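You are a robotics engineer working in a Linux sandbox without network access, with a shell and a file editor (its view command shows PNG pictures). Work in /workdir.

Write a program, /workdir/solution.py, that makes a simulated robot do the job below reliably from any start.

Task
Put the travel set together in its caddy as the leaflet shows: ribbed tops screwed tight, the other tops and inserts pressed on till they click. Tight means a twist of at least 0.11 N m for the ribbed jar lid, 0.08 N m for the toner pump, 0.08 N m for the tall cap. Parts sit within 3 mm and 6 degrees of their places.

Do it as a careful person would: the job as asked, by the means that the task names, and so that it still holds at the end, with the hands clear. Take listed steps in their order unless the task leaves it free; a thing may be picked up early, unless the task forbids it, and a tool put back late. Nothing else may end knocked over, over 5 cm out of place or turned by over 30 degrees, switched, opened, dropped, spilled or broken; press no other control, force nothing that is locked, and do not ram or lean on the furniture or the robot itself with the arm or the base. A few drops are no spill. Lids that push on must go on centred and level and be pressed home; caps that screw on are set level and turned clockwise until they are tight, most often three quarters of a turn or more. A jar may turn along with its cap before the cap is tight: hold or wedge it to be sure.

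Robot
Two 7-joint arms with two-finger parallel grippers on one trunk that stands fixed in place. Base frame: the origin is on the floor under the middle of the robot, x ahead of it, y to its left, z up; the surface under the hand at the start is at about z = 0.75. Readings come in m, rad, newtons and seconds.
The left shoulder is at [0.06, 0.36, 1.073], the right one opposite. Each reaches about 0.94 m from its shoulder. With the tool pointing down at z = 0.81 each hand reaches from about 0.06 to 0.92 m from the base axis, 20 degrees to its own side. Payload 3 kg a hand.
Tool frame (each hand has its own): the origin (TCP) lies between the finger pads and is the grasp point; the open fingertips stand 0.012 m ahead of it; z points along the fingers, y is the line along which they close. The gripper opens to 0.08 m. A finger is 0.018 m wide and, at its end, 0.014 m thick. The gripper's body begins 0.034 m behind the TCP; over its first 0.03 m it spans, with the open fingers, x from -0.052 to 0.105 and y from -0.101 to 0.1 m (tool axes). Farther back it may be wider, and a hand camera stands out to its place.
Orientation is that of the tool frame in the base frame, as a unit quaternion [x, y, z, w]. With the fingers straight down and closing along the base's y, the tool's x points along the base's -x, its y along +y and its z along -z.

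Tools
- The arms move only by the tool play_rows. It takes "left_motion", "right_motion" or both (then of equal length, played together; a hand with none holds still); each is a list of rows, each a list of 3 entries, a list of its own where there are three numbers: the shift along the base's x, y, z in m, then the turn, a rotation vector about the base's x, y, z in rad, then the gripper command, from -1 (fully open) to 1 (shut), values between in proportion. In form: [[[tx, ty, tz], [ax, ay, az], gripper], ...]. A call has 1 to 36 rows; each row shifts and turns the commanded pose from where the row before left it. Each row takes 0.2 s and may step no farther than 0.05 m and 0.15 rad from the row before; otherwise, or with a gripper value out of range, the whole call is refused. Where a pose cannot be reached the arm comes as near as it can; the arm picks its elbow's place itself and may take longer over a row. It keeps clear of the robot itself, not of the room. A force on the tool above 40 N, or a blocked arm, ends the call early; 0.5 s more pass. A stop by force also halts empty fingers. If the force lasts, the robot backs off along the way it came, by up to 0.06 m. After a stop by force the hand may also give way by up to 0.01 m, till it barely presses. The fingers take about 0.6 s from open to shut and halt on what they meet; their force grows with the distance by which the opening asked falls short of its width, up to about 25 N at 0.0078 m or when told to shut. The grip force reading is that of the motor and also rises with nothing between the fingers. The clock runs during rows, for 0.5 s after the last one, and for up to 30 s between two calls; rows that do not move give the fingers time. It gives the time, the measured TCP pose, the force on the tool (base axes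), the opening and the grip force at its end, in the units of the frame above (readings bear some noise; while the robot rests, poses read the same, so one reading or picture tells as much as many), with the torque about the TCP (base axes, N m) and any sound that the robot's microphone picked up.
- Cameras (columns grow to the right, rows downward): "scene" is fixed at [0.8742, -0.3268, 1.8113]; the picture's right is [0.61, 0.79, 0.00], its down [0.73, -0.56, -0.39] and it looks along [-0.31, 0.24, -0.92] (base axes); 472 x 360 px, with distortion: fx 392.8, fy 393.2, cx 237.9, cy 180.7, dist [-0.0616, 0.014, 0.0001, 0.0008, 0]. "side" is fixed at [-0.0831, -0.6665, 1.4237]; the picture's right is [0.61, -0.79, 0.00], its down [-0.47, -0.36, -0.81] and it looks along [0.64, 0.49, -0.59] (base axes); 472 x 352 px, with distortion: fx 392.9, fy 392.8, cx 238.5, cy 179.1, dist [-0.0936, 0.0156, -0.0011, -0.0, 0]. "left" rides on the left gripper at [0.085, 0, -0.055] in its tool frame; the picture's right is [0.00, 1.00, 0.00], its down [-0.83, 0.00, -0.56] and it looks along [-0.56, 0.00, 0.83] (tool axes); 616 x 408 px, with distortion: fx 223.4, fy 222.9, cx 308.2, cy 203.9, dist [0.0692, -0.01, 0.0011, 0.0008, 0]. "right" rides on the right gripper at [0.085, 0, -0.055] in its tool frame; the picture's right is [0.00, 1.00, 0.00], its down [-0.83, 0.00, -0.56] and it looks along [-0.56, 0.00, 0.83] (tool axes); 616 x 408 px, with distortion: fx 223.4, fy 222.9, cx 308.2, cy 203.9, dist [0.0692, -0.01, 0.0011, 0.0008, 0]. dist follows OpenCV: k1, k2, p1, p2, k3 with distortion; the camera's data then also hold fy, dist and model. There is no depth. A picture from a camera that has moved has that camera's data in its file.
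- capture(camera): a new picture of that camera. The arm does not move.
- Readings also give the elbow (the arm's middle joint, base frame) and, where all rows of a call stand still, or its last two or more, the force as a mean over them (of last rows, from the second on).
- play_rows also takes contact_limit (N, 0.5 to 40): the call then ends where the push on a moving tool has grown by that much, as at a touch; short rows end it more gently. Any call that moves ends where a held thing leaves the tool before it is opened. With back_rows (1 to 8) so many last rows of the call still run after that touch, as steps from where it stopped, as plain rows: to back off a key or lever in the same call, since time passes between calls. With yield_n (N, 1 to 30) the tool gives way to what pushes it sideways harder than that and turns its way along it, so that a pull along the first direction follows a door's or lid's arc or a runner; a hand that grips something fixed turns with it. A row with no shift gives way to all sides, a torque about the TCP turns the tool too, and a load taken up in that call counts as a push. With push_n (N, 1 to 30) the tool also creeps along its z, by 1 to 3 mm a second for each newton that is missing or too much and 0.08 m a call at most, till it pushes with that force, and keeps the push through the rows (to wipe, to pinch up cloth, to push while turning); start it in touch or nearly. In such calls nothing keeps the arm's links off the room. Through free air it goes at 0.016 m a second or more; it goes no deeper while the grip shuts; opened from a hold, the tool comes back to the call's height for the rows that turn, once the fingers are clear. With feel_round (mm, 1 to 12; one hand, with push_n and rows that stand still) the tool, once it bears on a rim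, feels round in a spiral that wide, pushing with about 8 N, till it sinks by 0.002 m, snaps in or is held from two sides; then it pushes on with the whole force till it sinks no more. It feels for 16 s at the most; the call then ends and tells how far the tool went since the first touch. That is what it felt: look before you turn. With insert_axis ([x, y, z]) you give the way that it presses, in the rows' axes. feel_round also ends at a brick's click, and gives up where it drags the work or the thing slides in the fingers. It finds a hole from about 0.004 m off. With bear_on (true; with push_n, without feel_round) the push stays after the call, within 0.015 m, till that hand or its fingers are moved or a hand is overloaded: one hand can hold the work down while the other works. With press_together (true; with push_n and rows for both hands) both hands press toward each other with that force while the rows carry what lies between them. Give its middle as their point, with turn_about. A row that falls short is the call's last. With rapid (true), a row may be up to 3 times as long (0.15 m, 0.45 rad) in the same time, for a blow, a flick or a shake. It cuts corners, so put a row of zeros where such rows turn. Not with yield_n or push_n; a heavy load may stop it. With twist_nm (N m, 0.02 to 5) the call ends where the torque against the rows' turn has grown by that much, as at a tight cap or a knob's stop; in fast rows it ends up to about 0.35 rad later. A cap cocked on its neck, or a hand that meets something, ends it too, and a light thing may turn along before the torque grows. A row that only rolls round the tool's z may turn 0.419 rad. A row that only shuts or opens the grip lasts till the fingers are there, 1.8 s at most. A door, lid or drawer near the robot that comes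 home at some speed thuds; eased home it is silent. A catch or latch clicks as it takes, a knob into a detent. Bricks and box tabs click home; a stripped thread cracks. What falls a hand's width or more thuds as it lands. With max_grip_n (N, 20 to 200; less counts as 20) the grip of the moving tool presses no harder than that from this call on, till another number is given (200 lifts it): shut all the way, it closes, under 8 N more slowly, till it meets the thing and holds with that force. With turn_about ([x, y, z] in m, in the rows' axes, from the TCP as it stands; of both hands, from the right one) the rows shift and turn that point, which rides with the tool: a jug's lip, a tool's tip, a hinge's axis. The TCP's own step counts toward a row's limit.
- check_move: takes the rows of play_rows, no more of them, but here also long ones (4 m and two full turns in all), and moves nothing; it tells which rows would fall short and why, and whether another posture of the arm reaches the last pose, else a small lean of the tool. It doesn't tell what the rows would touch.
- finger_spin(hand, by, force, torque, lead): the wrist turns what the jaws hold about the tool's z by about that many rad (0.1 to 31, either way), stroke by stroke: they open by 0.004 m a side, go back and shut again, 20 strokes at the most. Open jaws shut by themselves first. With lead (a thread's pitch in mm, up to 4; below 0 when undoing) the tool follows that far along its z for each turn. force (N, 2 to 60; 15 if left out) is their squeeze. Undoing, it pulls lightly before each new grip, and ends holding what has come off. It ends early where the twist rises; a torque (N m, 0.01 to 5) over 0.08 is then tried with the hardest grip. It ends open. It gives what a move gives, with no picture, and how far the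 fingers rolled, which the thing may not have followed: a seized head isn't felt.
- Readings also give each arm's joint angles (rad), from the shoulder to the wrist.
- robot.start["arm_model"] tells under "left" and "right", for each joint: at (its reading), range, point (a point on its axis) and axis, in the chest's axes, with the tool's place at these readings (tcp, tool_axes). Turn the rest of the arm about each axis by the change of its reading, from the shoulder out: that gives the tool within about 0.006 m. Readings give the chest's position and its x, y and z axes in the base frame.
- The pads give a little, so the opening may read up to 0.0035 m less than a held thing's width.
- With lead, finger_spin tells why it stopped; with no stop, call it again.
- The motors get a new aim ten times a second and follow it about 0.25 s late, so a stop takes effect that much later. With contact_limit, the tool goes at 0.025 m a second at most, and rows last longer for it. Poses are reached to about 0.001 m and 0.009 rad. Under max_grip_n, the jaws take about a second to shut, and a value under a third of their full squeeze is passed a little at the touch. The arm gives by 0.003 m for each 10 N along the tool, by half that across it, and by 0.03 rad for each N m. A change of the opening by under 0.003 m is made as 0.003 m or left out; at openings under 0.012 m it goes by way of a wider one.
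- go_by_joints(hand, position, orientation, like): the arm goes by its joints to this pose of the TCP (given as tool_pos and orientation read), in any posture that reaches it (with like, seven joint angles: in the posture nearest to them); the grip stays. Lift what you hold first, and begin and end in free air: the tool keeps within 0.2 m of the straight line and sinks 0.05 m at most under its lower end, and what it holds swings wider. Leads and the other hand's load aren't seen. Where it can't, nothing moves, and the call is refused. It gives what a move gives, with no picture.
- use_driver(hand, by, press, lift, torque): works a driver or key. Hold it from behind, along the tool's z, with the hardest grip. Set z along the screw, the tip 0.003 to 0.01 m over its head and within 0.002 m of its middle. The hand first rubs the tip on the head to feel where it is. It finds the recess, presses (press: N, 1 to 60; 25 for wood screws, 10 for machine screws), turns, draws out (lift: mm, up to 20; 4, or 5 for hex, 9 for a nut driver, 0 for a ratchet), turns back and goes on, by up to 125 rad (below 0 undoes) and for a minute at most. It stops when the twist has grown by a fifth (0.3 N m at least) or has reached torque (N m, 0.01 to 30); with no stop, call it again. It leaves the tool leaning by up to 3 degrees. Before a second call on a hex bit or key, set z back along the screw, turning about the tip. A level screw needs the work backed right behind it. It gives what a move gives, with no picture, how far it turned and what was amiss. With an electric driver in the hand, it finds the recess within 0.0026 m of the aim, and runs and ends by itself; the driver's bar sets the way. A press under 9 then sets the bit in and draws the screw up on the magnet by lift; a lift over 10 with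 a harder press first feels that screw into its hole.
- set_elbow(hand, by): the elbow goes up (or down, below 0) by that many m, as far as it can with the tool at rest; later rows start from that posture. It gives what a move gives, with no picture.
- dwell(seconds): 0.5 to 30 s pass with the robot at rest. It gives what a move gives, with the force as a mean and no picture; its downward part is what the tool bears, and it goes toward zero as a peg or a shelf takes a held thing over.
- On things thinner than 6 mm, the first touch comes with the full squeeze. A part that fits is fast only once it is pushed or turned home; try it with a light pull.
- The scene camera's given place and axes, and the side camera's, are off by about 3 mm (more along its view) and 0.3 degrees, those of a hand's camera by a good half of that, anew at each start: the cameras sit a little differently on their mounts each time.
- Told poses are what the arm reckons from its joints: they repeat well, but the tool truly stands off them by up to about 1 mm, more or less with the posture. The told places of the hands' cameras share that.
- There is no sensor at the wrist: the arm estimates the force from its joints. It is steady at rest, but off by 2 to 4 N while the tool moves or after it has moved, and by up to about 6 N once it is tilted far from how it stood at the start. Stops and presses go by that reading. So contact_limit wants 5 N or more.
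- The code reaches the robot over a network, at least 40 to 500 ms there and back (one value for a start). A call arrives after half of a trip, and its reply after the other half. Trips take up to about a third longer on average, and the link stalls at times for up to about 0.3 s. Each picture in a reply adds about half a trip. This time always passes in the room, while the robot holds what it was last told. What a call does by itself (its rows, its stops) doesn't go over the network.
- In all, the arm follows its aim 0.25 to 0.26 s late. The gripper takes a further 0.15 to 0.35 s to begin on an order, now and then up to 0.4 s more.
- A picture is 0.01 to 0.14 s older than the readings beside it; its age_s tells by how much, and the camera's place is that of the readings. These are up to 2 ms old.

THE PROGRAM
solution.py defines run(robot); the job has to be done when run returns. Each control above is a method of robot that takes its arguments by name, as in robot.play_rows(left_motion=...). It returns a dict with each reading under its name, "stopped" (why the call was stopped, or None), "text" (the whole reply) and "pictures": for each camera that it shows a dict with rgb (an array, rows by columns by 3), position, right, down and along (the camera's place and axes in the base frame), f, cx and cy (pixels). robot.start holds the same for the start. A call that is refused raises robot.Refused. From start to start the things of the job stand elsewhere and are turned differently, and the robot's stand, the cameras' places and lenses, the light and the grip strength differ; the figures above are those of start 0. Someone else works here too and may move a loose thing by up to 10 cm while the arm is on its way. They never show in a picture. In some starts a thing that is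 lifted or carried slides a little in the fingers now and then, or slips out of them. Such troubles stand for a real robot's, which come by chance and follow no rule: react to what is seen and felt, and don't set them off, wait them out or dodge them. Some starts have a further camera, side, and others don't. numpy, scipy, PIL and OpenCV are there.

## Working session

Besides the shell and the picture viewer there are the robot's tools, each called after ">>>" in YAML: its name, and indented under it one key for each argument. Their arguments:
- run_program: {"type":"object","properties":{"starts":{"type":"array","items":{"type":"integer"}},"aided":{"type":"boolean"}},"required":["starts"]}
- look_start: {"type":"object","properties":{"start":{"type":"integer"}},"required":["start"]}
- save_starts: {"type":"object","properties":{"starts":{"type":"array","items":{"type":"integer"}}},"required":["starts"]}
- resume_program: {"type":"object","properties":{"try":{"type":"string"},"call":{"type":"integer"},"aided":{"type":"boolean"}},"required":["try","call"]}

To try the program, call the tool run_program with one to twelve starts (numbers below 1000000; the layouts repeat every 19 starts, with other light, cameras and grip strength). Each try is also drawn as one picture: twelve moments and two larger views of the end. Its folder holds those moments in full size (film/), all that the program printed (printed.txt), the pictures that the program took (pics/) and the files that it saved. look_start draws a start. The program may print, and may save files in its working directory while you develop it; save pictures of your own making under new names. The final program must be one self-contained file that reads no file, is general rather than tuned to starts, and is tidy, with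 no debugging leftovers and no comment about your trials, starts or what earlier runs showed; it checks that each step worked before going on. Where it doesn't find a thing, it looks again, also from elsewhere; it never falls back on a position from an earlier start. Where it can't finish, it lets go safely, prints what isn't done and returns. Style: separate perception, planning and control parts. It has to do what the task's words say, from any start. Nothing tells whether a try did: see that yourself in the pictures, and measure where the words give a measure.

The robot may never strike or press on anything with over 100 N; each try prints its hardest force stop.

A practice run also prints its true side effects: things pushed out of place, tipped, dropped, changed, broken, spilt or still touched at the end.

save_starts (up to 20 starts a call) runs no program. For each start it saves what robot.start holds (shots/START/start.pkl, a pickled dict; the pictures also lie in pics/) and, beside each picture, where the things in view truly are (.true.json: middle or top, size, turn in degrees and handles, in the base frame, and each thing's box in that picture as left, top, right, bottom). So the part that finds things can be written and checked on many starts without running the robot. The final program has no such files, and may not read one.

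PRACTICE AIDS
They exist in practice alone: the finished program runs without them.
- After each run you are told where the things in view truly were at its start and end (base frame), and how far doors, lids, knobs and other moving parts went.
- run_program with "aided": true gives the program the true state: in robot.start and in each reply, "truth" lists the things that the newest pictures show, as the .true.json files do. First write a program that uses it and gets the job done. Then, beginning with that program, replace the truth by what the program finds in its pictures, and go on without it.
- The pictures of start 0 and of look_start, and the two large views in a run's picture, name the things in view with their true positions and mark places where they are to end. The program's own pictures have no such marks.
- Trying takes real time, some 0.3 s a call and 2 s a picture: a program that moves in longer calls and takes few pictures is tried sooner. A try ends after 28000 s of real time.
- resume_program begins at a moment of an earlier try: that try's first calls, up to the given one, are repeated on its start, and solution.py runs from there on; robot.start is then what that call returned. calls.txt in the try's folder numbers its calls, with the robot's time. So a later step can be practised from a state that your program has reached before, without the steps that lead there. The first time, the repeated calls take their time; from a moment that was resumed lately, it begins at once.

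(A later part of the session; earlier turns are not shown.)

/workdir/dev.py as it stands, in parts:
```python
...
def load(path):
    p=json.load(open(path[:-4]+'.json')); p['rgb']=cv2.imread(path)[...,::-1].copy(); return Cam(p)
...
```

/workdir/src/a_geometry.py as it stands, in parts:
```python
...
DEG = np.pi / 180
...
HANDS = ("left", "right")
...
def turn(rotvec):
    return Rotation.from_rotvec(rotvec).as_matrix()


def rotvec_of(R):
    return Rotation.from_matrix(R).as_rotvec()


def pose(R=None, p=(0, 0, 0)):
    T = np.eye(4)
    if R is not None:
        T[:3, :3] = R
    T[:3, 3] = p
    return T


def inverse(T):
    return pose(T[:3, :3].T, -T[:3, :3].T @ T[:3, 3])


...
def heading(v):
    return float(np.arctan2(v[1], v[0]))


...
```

>>> run_program:
  starts: [12,13,14,15,16,17,18,20,25,27]
  aided: true

```text
start 12: the program ran to its end; ended at 63 s after 51 calls; force stops 0; side effects: none; picture: runs/007_start12/film.png
truly, at the start (base frame, m): travel caddy middle [0.63, 0.067, 0.762], turned 169.0 degrees; square jar middle [0.621, 0.205, 0.776], turned -70.0 degrees; cream refill middle [0.548, 0.315, 0.779], turned -154.0 degrees; toner bottle middle [0.712, 0.193, 0.798], turned -22.0 degrees; lip balm middle [0.664, 0.377, 0.781], turned -146.0 degrees; roller bottle middle [0.741, 0.318, 0.778], turned 60.0 degrees; roller ball middle [0.63, -0.308, 0.766], turned 160.0 degrees; talc shaker middle [0.49, -0.302, 0.789], turned 162.0 degrees; brush handle middle [0.635, -0.216, 0.783], turned -162.0 degrees; ribbed jar lid middle [0.494, 0.211, 0.767], turned -148.0 degrees; toner pump middle [0.716, 0.412, 0.763], turned -150.0 degrees; pump button middle [0.623, 0.265, 0.763], turned -153.0 degrees; narrow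 cover middle [0.491, 0.433, 0.768], turned -51.0 degrees; balm cap middle [0.658, 0.448, 0.767], turned -142.0 degrees; ball holder middle [0.635, 0.318, 0.766], turned -64.0 degrees; tall cap middle [0.566, -0.1, 0.768], turned -1.0 degrees
truly, at the end (base frame, m): travel caddy middle [0.63, 0.067, 0.762], turned 169.0 degrees; square jar middle [0.621, 0.205, 0.776], turned -70.0 degrees; cream refill middle [0.548, 0.315, 0.779], turned -154.0 degrees; toner bottle middle [0.712, 0.193, 0.798], turned -22.0 degrees; lip balm middle [0.664, 0.377, 0.781], turned -146.0 degrees; roller bottle middle [0.741, 0.318, 0.778], turned 60.0 degrees; roller ball middle [0.63, -0.308, 0.766], turned 160.0 degrees; talc shaker middle [0.49, -0.302, 0.789], turned 162.0 degrees; brush handle middle [0.635, -0.216, 0.783], turned -162.0 degrees; ribbed jar lid middle [0.494, 0.211, 0.767], turned -148.0 degrees; toner pump middle [0.716, 0.412, 0.763], turned -150.0 degrees; pump button middle [0.623, 0.265, 0.763], turned -153.0 degrees; narrow cover middle [0.491, 0.433, 0.768], turned -51.0 degrees; balm cap middle [0.658, 0.448, 0.767], turned -142.0 degrees; ball holder middle [0.635, 0.318, 0.766], turned -64.0 degrees; tall cap middle [0.566, -0.1, 0.768], turned -1.0 degrees
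no ik [0.74365761 0.21772727 0.9098686 ]
no ik [ 0.74365761 -0.14227273  0.9098686 ]
refused it found no way there; nothing moved
refused it found no way there; nothing moved

start 13: the program ran to its end; ended at 31 s after 27 calls; force stops 0; side effects: none; picture: runs/007_start13/film.png
truly, at the start (base frame, m): travel caddy middle [0.359, -0.069, 0.762], turned -92.0 degrees; square jar middle [0.367, 0.14, 0.776], turned -173.0 degrees; cream refill middle [0.321, 0.213, 0.779], turned 71.0 degrees; toner bottle middle [0.428, 0.121, 0.798], turned -91.0 degrees; lip balm middle [0.249, 0.166, 0.781], turned 170.0 degrees; roller bottle middle [0.406, 0.263, 0.788], turned -169.0 degrees; roller ball middle [0.251, -0.239, 0.766], turned 48.0 degrees; talc shaker middle [0.417, -0.309, 0.789], turned 142.0 degrees; brush handle middle [0.459, -0.185, 0.762], turned -177.0 degrees; ribbed jar lid middle [0.263, 0.094, 0.767], turned 52.0 degrees; toner pump middle [0.463, 0.299, 0.763], turned -152.0 degrees; pump button middle [0.299, 0.279, 0.763], turned 123.0 degrees; narrow cover middle [0.26, 0.3, 0.768], turned -92.0 degrees; balm cap middle [0.355, 0.309, 0.767], turned -113.0 degrees; ball holder middle [0.449, 0.193, 0.766], turned -104.0 degrees; tall cap middle [0.282, -0.375, 0.774], turned 28.0 degrees
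truly, at the end (base frame, m): travel caddy middle [0.359, -0.069, 0.762], turned -92.0 degrees; square jar middle [0.367, 0.14, 0.776], turned -173.0 degrees; cream refill middle [0.321, 0.213, 0.779], turned 71.0 degrees; toner bottle middle [0.428, 0.121, 0.798], turned -91.0 degrees; lip balm middle [0.249, 0.166, 0.781], turned 170.0 degrees; roller bottle middle [0.406, 0.263, 0.788], turned -169.0 degrees; roller ball middle [0.251, -0.239, 0.766], turned 48.0 degrees; talc shaker middle [0.417, -0.309, 0.789], turned 142.0 degrees; brush handle middle [0.459, -0.185, 0.762], turned -177.0 degrees; ribbed jar lid middle [0.263, 0.094, 0.767], turned 52.0 degrees; toner pump middle [0.463, 0.299, 0.763], turned -152.0 degrees; pump button middle [0.299, 0.279, 0.763], turned 123.0 degrees; narrow cover middle [0.26, 0.3, 0.768], turned -92.0 degrees; balm cap middle [0.355, 0.309, 0.767], turned -113.0 degrees; ball holder middle [0.449, 0.193, 0.766], turned -104.0 degrees; tall cap middle [0.282, -0.375, 0.774], turned 28.0 degrees

start 14: the program ran to its end; ended at 80 s after 56 calls; force stops 0; side effects: none; picture: runs/007_start14/film.png
truly, at the start (base frame, m): travel caddy middle [0.596, -0.121, 0.762], turned -89.0 degrees; square jar middle [0.558, 0.211, 0.776], turned -58.0 degrees; cream refill middle [0.473, 0.154, 0.779], turned 52.0 degrees; toner bottle middle [0.543, 0.101, 0.798], turned -137.0 degrees; lip balm middle [0.629, 0.204, 0.781], turned 178.0 degrees; roller bottle middle [0.613, 0.13, 0.788], turned 154.0 degrees; roller ball middle [0.647, -0.259, 0.76], turned -171.0 degrees; talc shaker middle [0.464, -0.425, 0.789], turned -101.0 degrees; brush handle middle [0.653, -0.415, 0.783], turned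 54.0 degrees; ribbed jar lid middle [0.461, 0.087, 0.767], turned -94.0 degrees; toner pump middle [0.423, 0.214, 0.769], turned -127.0 degrees; pump button middle [0.456, 0.024, 0.757], turned 142.0 degrees; narrow cover middle [0.446, 0.301, 0.768], turned 63.0 degrees; balm cap middle [0.583, 0.288, 0.767], turned 130.0 degrees; ball holder middle [0.63, 0.022, 0.763], turned 125.0 degrees; tall cap middle [0.441, -0.34, 0.774], turned 80.0 degrees
truly, at the end (base frame, m): travel caddy middle [0.596, -0.121, 0.762], turned -89.0 degrees; square jar middle [0.558, 0.211, 0.776], turned -58.0 degrees; cream refill middle [0.473, 0.154, 0.779], turned 52.0 degrees; toner bottle middle [0.543, 0.101, 0.798], turned -137.0 degrees; lip balm middle [0.629, 0.204, 0.781], turned 178.0 degrees; roller bottle middle [0.613, 0.13, 0.788], turned 154.0 degrees; roller ball middle [0.647, -0.259, 0.76], turned -171.0 degrees; talc shaker middle [0.464, -0.425, 0.789], turned -101.0 degrees; brush handle middle [0.653, -0.415, 0.783], turned 54.0 degrees; ribbed jar lid middle [0.461, 0.087, 0.767], turned -94.0 degrees; toner pump middle [0.423, 0.214, 0.769], turned -127.0 degrees; pump button middle [0.456, 0.024, 0.757], turned 142.0 degrees; narrow cover middle [0.446, 0.301, 0.768], turned 63.0 degrees; balm cap middle [0.583, 0.288, 0.767], turned 130.0 degrees; ball holder middle [0.63, 0.022, 0.763], turned 125.0 degrees; tall cap middle [0.441, -0.34, 0.774], turned 80.0 degrees
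refused it found no way there; nothing moved

start 15: the program ran to its end; ended at 86 s after 52 calls; force stops 0; side effects: none; picture: runs/007_start15/film.png
truly, at the start (base frame, m): travel caddy middle [0.644, -0.154, 0.762], turned 170.0 degrees; square jar middle [0.539, 0.154, 0.776], turned 87.0 degrees; cream refill middle [0.552, 0.085, 0.779], turned 46.0 degrees; toner bottle middle [0.618, 0.139, 0.798], turned 127.0 degrees; lip balm middle [0.735, 0.231, 0.781], turned -85.0 degrees; roller bottle middle [0.725, 0.064, 0.788], turned 14.0 degrees; roller ball middle [0.581, -0.445, 0.766], turned 122.0 degrees; talc shaker middle [0.724, -0.379, 0.789], turned -118.0 degrees; brush handle middle [0.595, -0.323, 0.783], turned 150.0 degrees; ribbed jar lid middle [0.555, 0.013, 0.765], turned -79.0 degrees; toner pump middle [0.633, 0.273, 0.769], turned -161.0 degrees; pump button middle [0.698, 0.211, 0.763], turned 80.0 degrees; narrow cover middle [0.571, 0.311, 0.766], turned 51.0 degrees; balm cap middle [0.574, 0.246, 0.767], turned -52.0 degrees; ball holder middle [0.701, 0.01, 0.76], turned -88.0 degrees; tall cap middle [0.536, -0.443, 0.774], turned 2.0 degrees
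truly, at the end (base frame, m): travel caddy middle [0.644, -0.154, 0.762], turned 170.0 degrees; square jar middle [0.539, 0.154, 0.776], turned 87.0 degrees; cream refill middle [0.552, 0.085, 0.779], turned 46.0 degrees; toner bottle middle [0.618, 0.139, 0.798], turned 127.0 degrees; lip balm middle [0.735, 0.231, 0.781], turned -85.0 degrees; roller bottle middle [0.725, 0.064, 0.788], turned 14.0 degrees; roller ball middle [0.581, -0.445, 0.766], turned 122.0 degrees; talc shaker middle [0.724, -0.379, 0.789], turned -118.0 degrees; brush handle middle [0.595, -0.323, 0.783], turned 150.0 degrees; ribbed jar lid middle [0.555, 0.013, 0.765], turned -79.0 degrees; toner pump middle [0.633, 0.273, 0.769], turned -161.0 degrees; pump button middle [0.698, 0.211, 0.763], turned 80.0 degrees; narrow cover middle [0.571, 0.311, 0.766], turned 51.0 degrees; balm cap middle [0.574, 0.246, 0.767], turned -52.0 degrees; ball holder middle [0.701, 0.01, 0.76], turned -88.0 degrees; tall cap middle [0.536, -0.443, 0.774], turned 2.0 degrees
no ik [0.7434758  0.05790909 0.9098686 ]
refused it found no way there; nothing moved
no ik [ 0.7434758  -0.50209091  0.9098686 ]

start 16: the program ran to its end; ended at 93 s after 57 calls; force stops 0; side effects: none; picture: runs/007_start16/film.png
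truly, at the start (base frame, m): travel caddy middle [0.59, -0.02, 0.762], turned -90.0 degrees; square jar middle [0.526, 0.248, 0.776], turned 179.0 degrees; cream refill middle [0.571, 0.17, 0.779], turned 108.0 degrees; toner bottle middle [0.634, 0.134, 0.798], turned 107.0 degrees; lip balm middle [0.586, 0.24, 0.781], turned -115.0 degrees; roller bottle middle [0.656, 0.287, 0.788], turned -170.0 degrees; roller ball middle [0.487, -0.231, 0.766], turned 20.0 degrees; talc shaker middle [0.49, -0.332, 0.789], turned 86.0 degrees; brush handle middle [0.622, -0.154, 0.777], turned 102.0 degrees; ribbed jar lid middle [0.465, 0.173, 0.767], turned -90.0 degrees; toner pump middle [0.455, 0.345, 0.769], turned -72.0 degrees; pump button middle [0.584, 0.319, 0.763], turned -11.0 degrees; narrow cover middle [0.524, 0.372, 0.768], turned 154.0 degrees; balm cap middle [0.405, 0.404, 0.76], turned 68.0 degrees; ball holder middle [0.439, 0.112, 0.76], turned 163.0 degrees; tall cap middle [0.504, -0.157, 0.772], turned 110.0 degrees
truly, at the end (base frame, m): travel caddy middle [0.59, -0.02, 0.762], turned -90.0 degrees; square jar middle [0.526, 0.248, 0.776], turned 179.0 degrees; cream refill middle [0.571, 0.17, 0.779], turned 108.0 degrees; toner bottle middle [0.634, 0.134, 0.798], turned 107.0 degrees; lip balm middle [0.586, 0.24, 0.781], turned -115.0 degrees; roller bottle middle [0.656, 0.287, 0.788], turned -170.0 degrees; roller ball middle [0.487, -0.231, 0.766], turned 20.0 degrees; talc shaker middle [0.49, -0.332, 0.789], turned 86.0 degrees; brush handle middle [0.622, -0.154, 0.777], turned 102.0 degrees; ribbed jar lid middle [0.465, 0.173, 0.767], turned -90.0 degrees; toner pump middle [0.455, 0.345, 0.769], turned -72.0 degrees; pump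 button middle [0.584, 0.319, 0.763], turned -11.0 degrees; narrow cover middle [0.524, 0.372, 0.768], turned 154.0 degrees; balm cap middle [0.405, 0.404, 0.76], turned 68.0 degrees; ball holder middle [0.439, 0.112, 0.76], turned 163.0 degrees; tall cap middle [0.504, -0.157, 0.772], turned 110.0 degrees

start 17: the program ran to its end; ended at 75 s after 57 calls; force stops 0; side effects: none; picture: runs/007_start17/film.png
truly, at the start (base frame, m): travel caddy middle [0.491, -0.014, 0.762], turned 156.0 degrees; square jar middle [0.62, 0.191, 0.776], turned 65.0 degrees; cream refill middle [0.547, 0.172, 0.779], turned 151.0 degrees; toner bottle middle [0.477, 0.245, 0.798], turned -136.0 degrees; lip balm middle [0.549, 0.09, 0.76], turned 0.0 degrees; roller bottle middle [0.584, 0.308, 0.788], turned -14.0 degrees; roller ball middle [0.396, -0.315, 0.766], turned -35.0 degrees; talc shaker middle [0.549, -0.327, 0.789], turned 102.0 degrees; brush handle middle [0.464, -0.218, 0.783], turned -155.0 degrees; ribbed jar lid middle [0.415, 0.173, 0.767], turned -90.0 degrees; toner pump middle [0.47, 0.354, 0.769], turned -91.0 degrees; pump button middle [0.389, 0.293, 0.763], turned 43.0 degrees; narrow cover middle [0.366, 0.401, 0.765], turned -2.0 degrees; balm cap middle [0.496, 0.418, 0.76], turned 178.0 degrees; ball holder middle [0.554, 0.233, 0.766], turned -99.0 degrees; tall cap middle [0.53, -0.21, 0.774], turned -54.0 degrees
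truly, at the end (base frame, m): travel caddy middle [0.491, -0.014, 0.762], turned 156.0 degrees; square jar middle [0.62, 0.191, 0.776], turned 65.0 degrees; cream refill middle [0.547, 0.172, 0.779], turned 151.0 degrees; toner bottle middle [0.477, 0.245, 0.798], turned -136.0 degrees; lip balm middle [0.549, 0.09, 0.76], turned 0.0 degrees; roller bottle middle [0.584, 0.308, 0.788], turned -14.0 degrees; roller ball middle [0.396, -0.315, 0.766], turned -35.0 degrees; talc shaker middle [0.549, -0.327, 0.789], turned 102.0 degrees; brush handle middle [0.464, -0.218, 0.783], turned -155.0 degrees; ribbed jar lid middle [0.415, 0.173, 0.767], turned -90.0 degrees; toner pump middle [0.47, 0.354, 0.769], turned -91.0 degrees; pump button middle [0.389, 0.293, 0.763], turned 43.0 degrees; narrow cover middle [0.366, 0.401, 0.765], turned -2.0 degrees; balm cap middle [0.496, 0.418, 0.76], turned 178.0 degrees; ball holder middle [0.554, 0.233, 0.766], turned -99.0 degrees; tall cap middle [0.53, -0.21, 0.774], turned -54.0 degrees

start 18: the program ran to its end; ended at 91 s after 57 calls; force stops 0; side effects: none; picture: runs/007_start18/film.png
truly, at the start (base frame, m): travel caddy middle [0.579, -0.083, 0.762], turned -91.0 degrees; square jar middle [0.55, 0.123, 0.776], turned -90.0 degrees; cream refill middle [0.46, 0.195, 0.779], turned -90.0 degrees; toner bottle middle [0.512, 0.216, 0.798], turned -91.0 degrees; lip balm middle [0.608, 0.104, 0.781], turned 43.0 degrees; roller bottle middle [0.593, 0.253, 0.788], turned -161.0 degrees; roller ball middle [0.596, -0.233, 0.766], turned -131.0 degrees; talc shaker middle [0.656, -0.242, 0.789], turned 84.0 degrees; brush handle middle [0.52, -0.358, 0.783], turned -98.0 degrees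; ribbed jar lid middle [0.475, 0.076, 0.767], turned 173.0 degrees; toner pump middle [0.604, 0.305, 0.769], turned -159.0 degrees; pump button middle [0.5, 0.261, 0.763], turned 54.0 degrees; narrow cover middle [0.498, 0.314, 0.768], turned -53.0 degrees; balm cap middle [0.414, 0.164, 0.764], turned 171.0 degrees; ball holder middle [0.653, 0.215, 0.766], turned 70.0 degrees; tall cap middle [0.489, -0.297, 0.774], turned 165.0 degrees
truly, at the end (base frame, m): travel caddy middle [0.579, -0.083, 0.762], turned -91.0 degrees; square jar middle [0.55, 0.123, 0.776], turned -90.0 degrees; cream refill middle [0.46, 0.195, 0.779], turned -90.0 degrees; toner bottle middle [0.512, 0.216, 0.798], turned -91.0 degrees; lip balm middle [0.608, 0.104, 0.781], turned 43.0 degrees; roller bottle middle [0.593, 0.253, 0.788], turned -161.0 degrees; roller ball middle [0.596, -0.233, 0.766], turned -131.0 degrees; talc shaker middle [0.656, -0.242, 0.789], turned 84.0 degrees; brush handle middle [0.52, -0.358, 0.783], turned -98.0 degrees; ribbed jar lid middle [0.475, 0.076, 0.767], turned 173.0 degrees; toner pump middle [0.604, 0.305, 0.769], turned -159.0 degrees; pump button middle [0.5, 0.261, 0.763], turned 54.0 degrees; narrow cover middle [0.498, 0.314, 0.768], turned -53.0 degrees; balm cap middle [0.414, 0.164, 0.764], turned 171.0 degrees; ball holder middle [0.653, 0.215, 0.766], turned 70.0 degrees; tall cap middle [0.489, -0.297, 0.774], turned 165.0 degrees

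start 20: the program ran to its end; ended at 77 s after 57 calls; force stops 0; side effects: none; picture: runs/007_start20/film.png
truly, at the start (base frame, m): travel caddy middle [0.501, -0.047, 0.762], turned 22.0 degrees; square jar middle [0.483, 0.141, 0.776], turned 77.0 degrees; cream refill middle [0.472, 0.224, 0.779], turned 63.0 degrees; toner bottle middle [0.586, 0.091, 0.798], turned 170.0 degrees; lip balm middle [0.547, 0.257, 0.781], turned -90.0 degrees; roller bottle middle [0.583, 0.2, 0.788], turned -90.0 degrees; roller ball middle [0.558, -0.379, 0.766], turned -8.0 degrees; talc shaker middle [0.467, -0.221, 0.789], turned 56.0 degrees; brush handle middle [0.471, -0.4, 0.783], turned 49.0 degrees; ribbed jar lid middle [0.415, 0.123, 0.767], turned -90.0 degrees; toner pump middle [0.649, 0.242, 0.763], turned -5.0 degrees; pump button middle [0.397, 0.244, 0.763], turned -65.0 degrees; narrow cover middle [0.441, 0.311, 0.768], turned 35.0 degrees; balm cap middle [0.382, 0.308, 0.767], turned -80.0 degrees; ball holder middle [0.531, 0.206, 0.766], turned -36.0 degrees; tall cap middle [0.573, -0.312, 0.774], turned 7.0 degrees
truly, at the end (base frame, m): travel caddy middle [0.501, -0.047, 0.762], turned 22.0 degrees; square jar middle [0.483, 0.141, 0.776], turned 77.0 degrees; cream refill middle [0.472, 0.224, 0.779], turned 63.0 degrees; toner bottle middle [0.586, 0.091, 0.798], turned 170.0 degrees; lip balm middle [0.547, 0.257, 0.781], turned -90.0 degrees; roller bottle middle [0.583, 0.2, 0.788], turned -90.0 degrees; roller ball middle [0.558, -0.379, 0.766], turned -8.0 degrees; talc shaker middle [0.467, -0.221, 0.789], turned 56.0 degrees; brush handle middle [0.471, -0.4, 0.783], turned 49.0 degrees; ribbed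 jar lid middle [0.415, 0.123, 0.767], turned -90.0 degrees; toner pump middle [0.649, 0.242, 0.763], turned -5.0 degrees; pump button middle [0.397, 0.244, 0.763], turned -65.0 degrees; narrow cover middle [0.441, 0.311, 0.768], turned 35.0 degrees; balm cap middle [0.382, 0.308, 0.767], turned -80.0 degrees; ball holder middle [0.531, 0.206, 0.766], turned -36.0 degrees; tall cap middle [0.573, -0.312, 0.774], turned 7.0 degrees

start 25: the program ran to its end; ended at 91 s after 57 calls; force stops 0; side effects: none; picture: runs/007_start25/film.png
truly, at the start (base frame, m): travel caddy middle [0.494, -0.01, 0.762], turned -83.0 degrees; square jar middle [0.5, 0.215, 0.776], turned -8.0 degrees; cream refill middle [0.502, 0.151, 0.779], turned 23.0 degrees; toner bottle middle [0.575, 0.19, 0.798], turned -92.0 degrees; lip balm middle [0.568, 0.331, 0.781], turned -17.0 degrees; roller bottle middle [0.562, 0.242, 0.788], turned 97.0 degrees; roller ball middle [0.53, -0.352, 0.766], turned -17.0 degrees; talc shaker middle [0.549, -0.13, 0.783], turned 12.0 degrees; brush handle middle [0.609, -0.154, 0.777], turned 173.0 degrees; ribbed jar lid middle [0.403, 0.162, 0.767], turned -152.0 degrees; toner pump middle [0.501, 0.422, 0.763], turned -55.0 degrees; pump button middle [0.609, 0.322, 0.763], turned 116.0 degrees; narrow cover middle [0.636, 0.387, 0.763], turned 85.0 degrees; balm cap middle [0.619, 0.121, 0.761], turned -131.0 degrees; ball holder middle [0.514, 0.318, 0.766], turned 77.0 degrees; tall cap middle [0.392, -0.194, 0.774], turned -52.0 degrees
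truly, at the end (base frame, m): travel caddy middle [0.494, -0.01, 0.762], turned -83.0 degrees; square jar middle [0.5, 0.215, 0.776], turned -8.0 degrees; cream refill middle [0.502, 0.151, 0.779], turned 23.0 degrees; toner bottle middle [0.575, 0.19, 0.798], turned -92.0 degrees; lip balm middle [0.568, 0.331, 0.781], turned -17.0 degrees; roller bottle middle [0.562, 0.242, 0.788], turned 97.0 degrees; roller ball middle [0.53, -0.352, 0.766], turned -17.0 degrees; talc shaker middle [0.549, -0.13, 0.783], turned 12.0 degrees; brush handle middle [0.609, -0.154, 0.777], turned 173.0 degrees; ribbed jar lid middle [0.403, 0.162, 0.767], turned -152.0 degrees; toner pump middle [0.501, 0.422, 0.763], turned -55.0 degrees; pump button middle [0.609, 0.322, 0.763], turned 116.0 degrees; narrow cover middle [0.636, 0.387, 0.763], turned 85.0 degrees; balm cap middle [0.619, 0.121, 0.761], turned -131.0 degrees; ball holder middle [0.514, 0.318, 0.766], turned 77.0 degrees; tall cap middle [0.392, -0.194, 0.774], turned -52.0 degrees

start 27: the program ran to its end; ended at 93 s after 57 calls; force stops 0; side effects: none; picture: runs/007_start27/film.png
truly, at the start (base frame, m): travel caddy middle [0.548, -0.129, 0.762], turned -91.0 degrees; square jar middle [0.487, 0.053, 0.776], turned 111.0 degrees; cream refill middle [0.398, 0.17, 0.779], turned -158.0 degrees; toner bottle middle [0.567, 0.085, 0.798], turned -88.0 degrees; lip balm middle [0.548, 0.194, 0.781], turned 152.0 degrees; roller bottle middle [0.466, 0.167, 0.788], turned 113.0 degrees; roller ball middle [0.473, -0.304, 0.766], turned -14.0 degrees; talc shaker middle [0.459, -0.455, 0.789], turned 121.0 degrees; brush handle middle [0.517, -0.272, 0.783], turned 107.0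 degrees; ribbed jar lid middle [0.4, 0.079, 0.767], turned -88.0 degrees; toner pump middle [0.569, 0.328, 0.763], turned 71.0 degrees; pump button middle [0.407, 0.224, 0.763], turned -143.0 degrees; narrow cover middle [0.424, 0.329, 0.763], turned 2.0 degrees; balm cap middle [0.512, 0.272, 0.767], turned 44.0 degrees; ball holder middle [0.565, 0.015, 0.76], turned -6.0 degrees; tall cap middle [0.535, -0.353, 0.774], turned 82.0 degrees
truly, at the end (base frame, m): travel caddy middle [0.548, -0.129, 0.762], turned -91.0 degrees; square jar middle [0.487, 0.053, 0.776], turned 111.0 degrees; cream refill middle [0.398, 0.17, 0.779], turned -158.0 degrees; toner bottle middle [0.567, 0.085, 0.798], turned -88.0 degrees; lip balm middle [0.548, 0.194, 0.781], turned 152.0 degrees; roller bottle middle [0.466, 0.167, 0.788], turned 113.0 degrees; roller ball middle [0.473, -0.304, 0.766], turned -14.0 degrees; talc shaker middle [0.459, -0.455, 0.789], turned 121.0 degrees; brush handle middle [0.517, -0.272, 0.783], turned 107.0 degrees; ribbed jar lid middle [0.4, 0.079, 0.767], turned -88.0 degrees; toner pump middle [0.569, 0.328, 0.763], turned 71.0 degrees; pump button middle [0.407, 0.224, 0.763], turned -143.0 degrees; narrow cover middle [0.424, 0.329, 0.763], turned 2.0 degrees; balm cap middle [0.512, 0.272, 0.767], turned 44.0 degrees; ball holder middle [0.565, 0.015, 0.76], turned -6.0 degrees; tall cap middle [0.535, -0.353, 0.774], turned 82.0 degrees
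```

```bash
cd /workdir
cat > data.py <<'E'
import pickle,glob,os
STARTS=[0,2,3,4,5,7,9,10,11,12,13,14,15,16,17,18,20,25,27]
def caps(s):
    f=glob.glob(f'/workdir/runs/00[67]_start{s}/log.pkl')[0]
    return [e[1:] for e in pickle.load(open(f,'rb')) if e[0]=='cap']
E
python3 - <<'E'
exec(open('src/a_geometry.py').read())
from data import *
np.set_printoptions(linewidth=200,suppress=True,precision=4)
for s in STARTS[:4]:
  for hand in HANDS:
    M=[]
    for h,tag,o,p in caps(s):
        if h!=hand: continue
        T=pose(Rotation.from_quat(o[h+'_orientation']).as_matrix(),o[h+'_tool_pos']); C=pose(np.array([p['right'],p['down'],p['along']]).T,p['position'])
        m=inverse(T)@C; M.append(np.r_[m[:3,3],m[:3,2],m[0,0]])
    print(s,hand,np.mean(M,0),np.std(M,0))
E
```

```text
0 left [ 0.0855  0.0002 -0.055  -0.5625  0.0001  0.8268  0.0006] [0.0002 0.0004 0.0002 0.0011 0.0015 0.0008 0.0028]
0 right [ 0.085   0.0006 -0.055  -0.5623  0.0005  0.827   0.0016] [0.0005 0.0005 0.0001 0.0006 0.0011 0.0004 0.0011]
2 left [ 0.0851  0.0006 -0.0552 -0.563   0.0001  0.8265  0.0017] [0.0006 0.0004 0.0002 0.001  0.0011 0.0007 0.001 ]
2 right [ 0.0845  0.0006 -0.0549 -0.5633  0.0004  0.8263  0.0018] [0.0005 0.0006 0.0002 0.0007 0.0016 0.0005 0.0024]
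3 left [ 0.0845  0.0006 -0.0552 -0.5621 -0.0007  0.8271 -0.0002] [0.0004 0.0004 0.0002 0.0014 0.001  0.001  0.0007]
3 right [ 0.0842 -0.0004 -0.0549 -0.5623 -0.0004  0.8269  0.    ] [0.0006 0.0007 0.0003 0.0007 0.0008 0.0005 0.0013]
4 left [ 0.0855 -0.0006 -0.055  -0.5618 -0.0003  0.8273 -0.0009] [0.0004 0.0005 0.0003 0.0009 0.001  0.0006 0.0007]
4 right [ 0.0859  0.0002 -0.0546 -0.5618  0.0004  0.8273 -0.0003] [0.0005 0.0007 0.0002 0.0008 0.001  0.0005 0.001 ]
```

```bash
cd /workdir; python3 - <<'E'
exec(open('src/a_geometry.py').read())
from data import *
np.set_printoptions(linewidth=200,suppress=True,precision=1)
N=pose(turn([0,-np.arcsin(0.5623),0])@np.array([[0,-1,0],[1,0,0],[0,0,1.]]),[0.085,0,-0.055])
def res(o,h,p):
    T=pose(Rotation.from_quat(o[h+'_orientation']).as_matrix(),o[h+'_tool_pos']); C=pose(np.array([p['right'],p['down'],p['along']]).T,p['position'])
    Tc=C@inverse(N); return T,1000*(Tc[:3,3]-T[:3,3]),1000*rotvec_of(Tc[:3,:3]@T[:3,:3].T)
for s in (0,3,4):
    o=pickle.load(open(f'shots/{s}/start.pkl','rb'))
    print(s,[res(o,h,o['pictures'][h])[1:] for h in HANDS])
for s,hand in ((0,'left'),(3,'right')):
    for h,tag,o,p in caps(s):
        if h==hand:
            T,a,b=res(o,h,p); print(tag,round(heading(-T[:3,0])/DEG),'world',a,b,'tool',T[:3,:3].T@a,T[:3,:3].T@b)
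E
```

```text
0 [(array([-0.6,  0.7,  0. ]), array([-1.2, -0.4,  1.8])), (array([-0.2,  0.9,  0. ]), array([-1.5,  0.7,  2.2]))]
3 [(array([0.8, 0.6, 0.3]), array([-1. , -0.4,  0.5])), (array([ 1.1, -0.6, -0.4]), array([-0.8,  0.1, -0.3]))]
4 [(array([-0.6, -0.7,  0.3]), array([ 0.2,  0.9, -0.9])), (array([-1.3,  0.5, -0.2]), array([-0.4,  1.2, -0.9]))]
over 0 world [-0.4  0.4 -0.2] [2.2 3.8 1.7] tool [0.3 0.4 0.3] [-1.5  3.8 -2.4]
survey -20 world [-0.4  0.2  0. ] [ 0.1 -1.5  2.1] tool [0.5 0.  0.1] [-0.2 -1.4 -2.2]
survey 0 world [-0.5  0.3  0.1] [-1.7 -0.   0.5] tool [0.5 0.3 0.2] [ 1.7 -0.   0.4]
survey 0 world [-0.6  0.4  0.2] [-1.  -0.1  2.1] tool [0.6 0.4 0.2] [ 2.  -0.1 -1.3]
survey 10 world [-0.5  0.2  0.3] [-0.1 -0.4 -0.2] tool [ 0.5  0.3 -0.2] [ 0.2 -0.4  0.2]
survey 0 world [-0.1  0.7  0.6] [-0.7  1.  -7.2] tool [ 0.3  0.7 -0.5] [-1.2  1.   7.1]
calib -110 world [-0.4  0.2 -0. ] [-0.6  0.3  2.1] tool [ 0.  -0.5  0. ] [ 0.1 -0.7 -2.1]
calib -40 world [-0.4  0.3  0. ] [-1.8 -0.9 -1.6] tool [ 0.5 -0.  -0. ] [ 0.8 -1.9  1.6]
calib 30 world [-0.8  0.3  0.3] [ 0.7 -0.9  0. ] tool [ 0.5  0.7 -0.3] [-0.2 -1.1 -0. ]
calib 0 world [-0.7  0.2 -0.1] [-0.7 -0.5  4. ] tool [0.7 0.2 0.1] [ 0.7 -0.5 -4. ]
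calib 0 world [-0.6  0.3  0. ] [-0.7 -0.5  2.3] tool [ 0.6  0.3 -0. ] [ 0.7 -0.5 -2.3]
calib 0 world [-0.6  0.3  0. ] [-0.6 -0.5  2.4] tool [ 0.6  0.3 -0. ] [ 0.6 -0.5 -2.4]
over 0 world [ 1.  -0.4 -0.4] [0.3 2.2 0.1] tool [-1.1 -0.4  0. ] [-0.3  2.2 -0.2]
survey 20 world [ 0.9 -0.8 -0.3] [-0.5  0.2 -0.1] tool [-0.6 -1.   0.2] [0.4 0.4 0.2]
survey 0 world [ 0.8 -0.7 -0.6] [-0.1  0.3  0.8] tool [-1.  -0.7  0.1] [ 0.5  0.3 -0.6]
survey 0 world [ 1.3  0.6 -0.3] [ 1.   0.1 -1.3] tool [-1.3  0.6 -0.4] [-1.5  0.1  0.6]
survey -10 world [ 1.2 -0.6  0.2] [-1.5 -0.2  1.7] tool [-1.3 -0.3 -0.4] [ 1.7 -0.5 -1.4]
survey 0 world [ 0.9 -0.5  0.1] [-1.1 -0.8  1.8] tool [-0.8 -0.5 -0.3] [ 1.6 -0.8 -1.5]
calib -110 world [ 1.4 -0.4 -0. ] [-0.8  0.9  1.3] tool [0.1 1.4 0. ] [ 0.6 -1.1 -1.3]
calib -40 world [ 1.2 -0.4 -0.6] [-0.9 -1.  -0.2] tool [-1.2  0.5  0.6] [ 0.  -1.4  0.2]
calib 30 world [ 1.1 -0.4 -0.2] [-0.7 -0.7 -2.3] tool [-0.8 -0.9  0.2] [ 1.  -0.2  2.3]
calib 100 world [ 1.4 -0.7  0. ] [-0.2  0.3 -2.5] tool [ 0.9 -1.3 -0. ] [-0.3  0.1  2.5]
calib 0 world [ 1.  -1.  -0.3] [-1.4  0.   1.8] tool [-1.  -1.   0.3] [ 1.4  0.  -1.8]
calib 0 world [ 0.9 -0.7 -0.4] [-1.3 -0.  -0.2] tool [-0.9 -0.7  0.4] [ 1.3 -0.   0.2]
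calib 0 world [ 0.9 -0.7 -0.4] [-1.3  0.  -0.2] tool [-0.9 -0.7  0.4] [1.3 0.  0.2]
```

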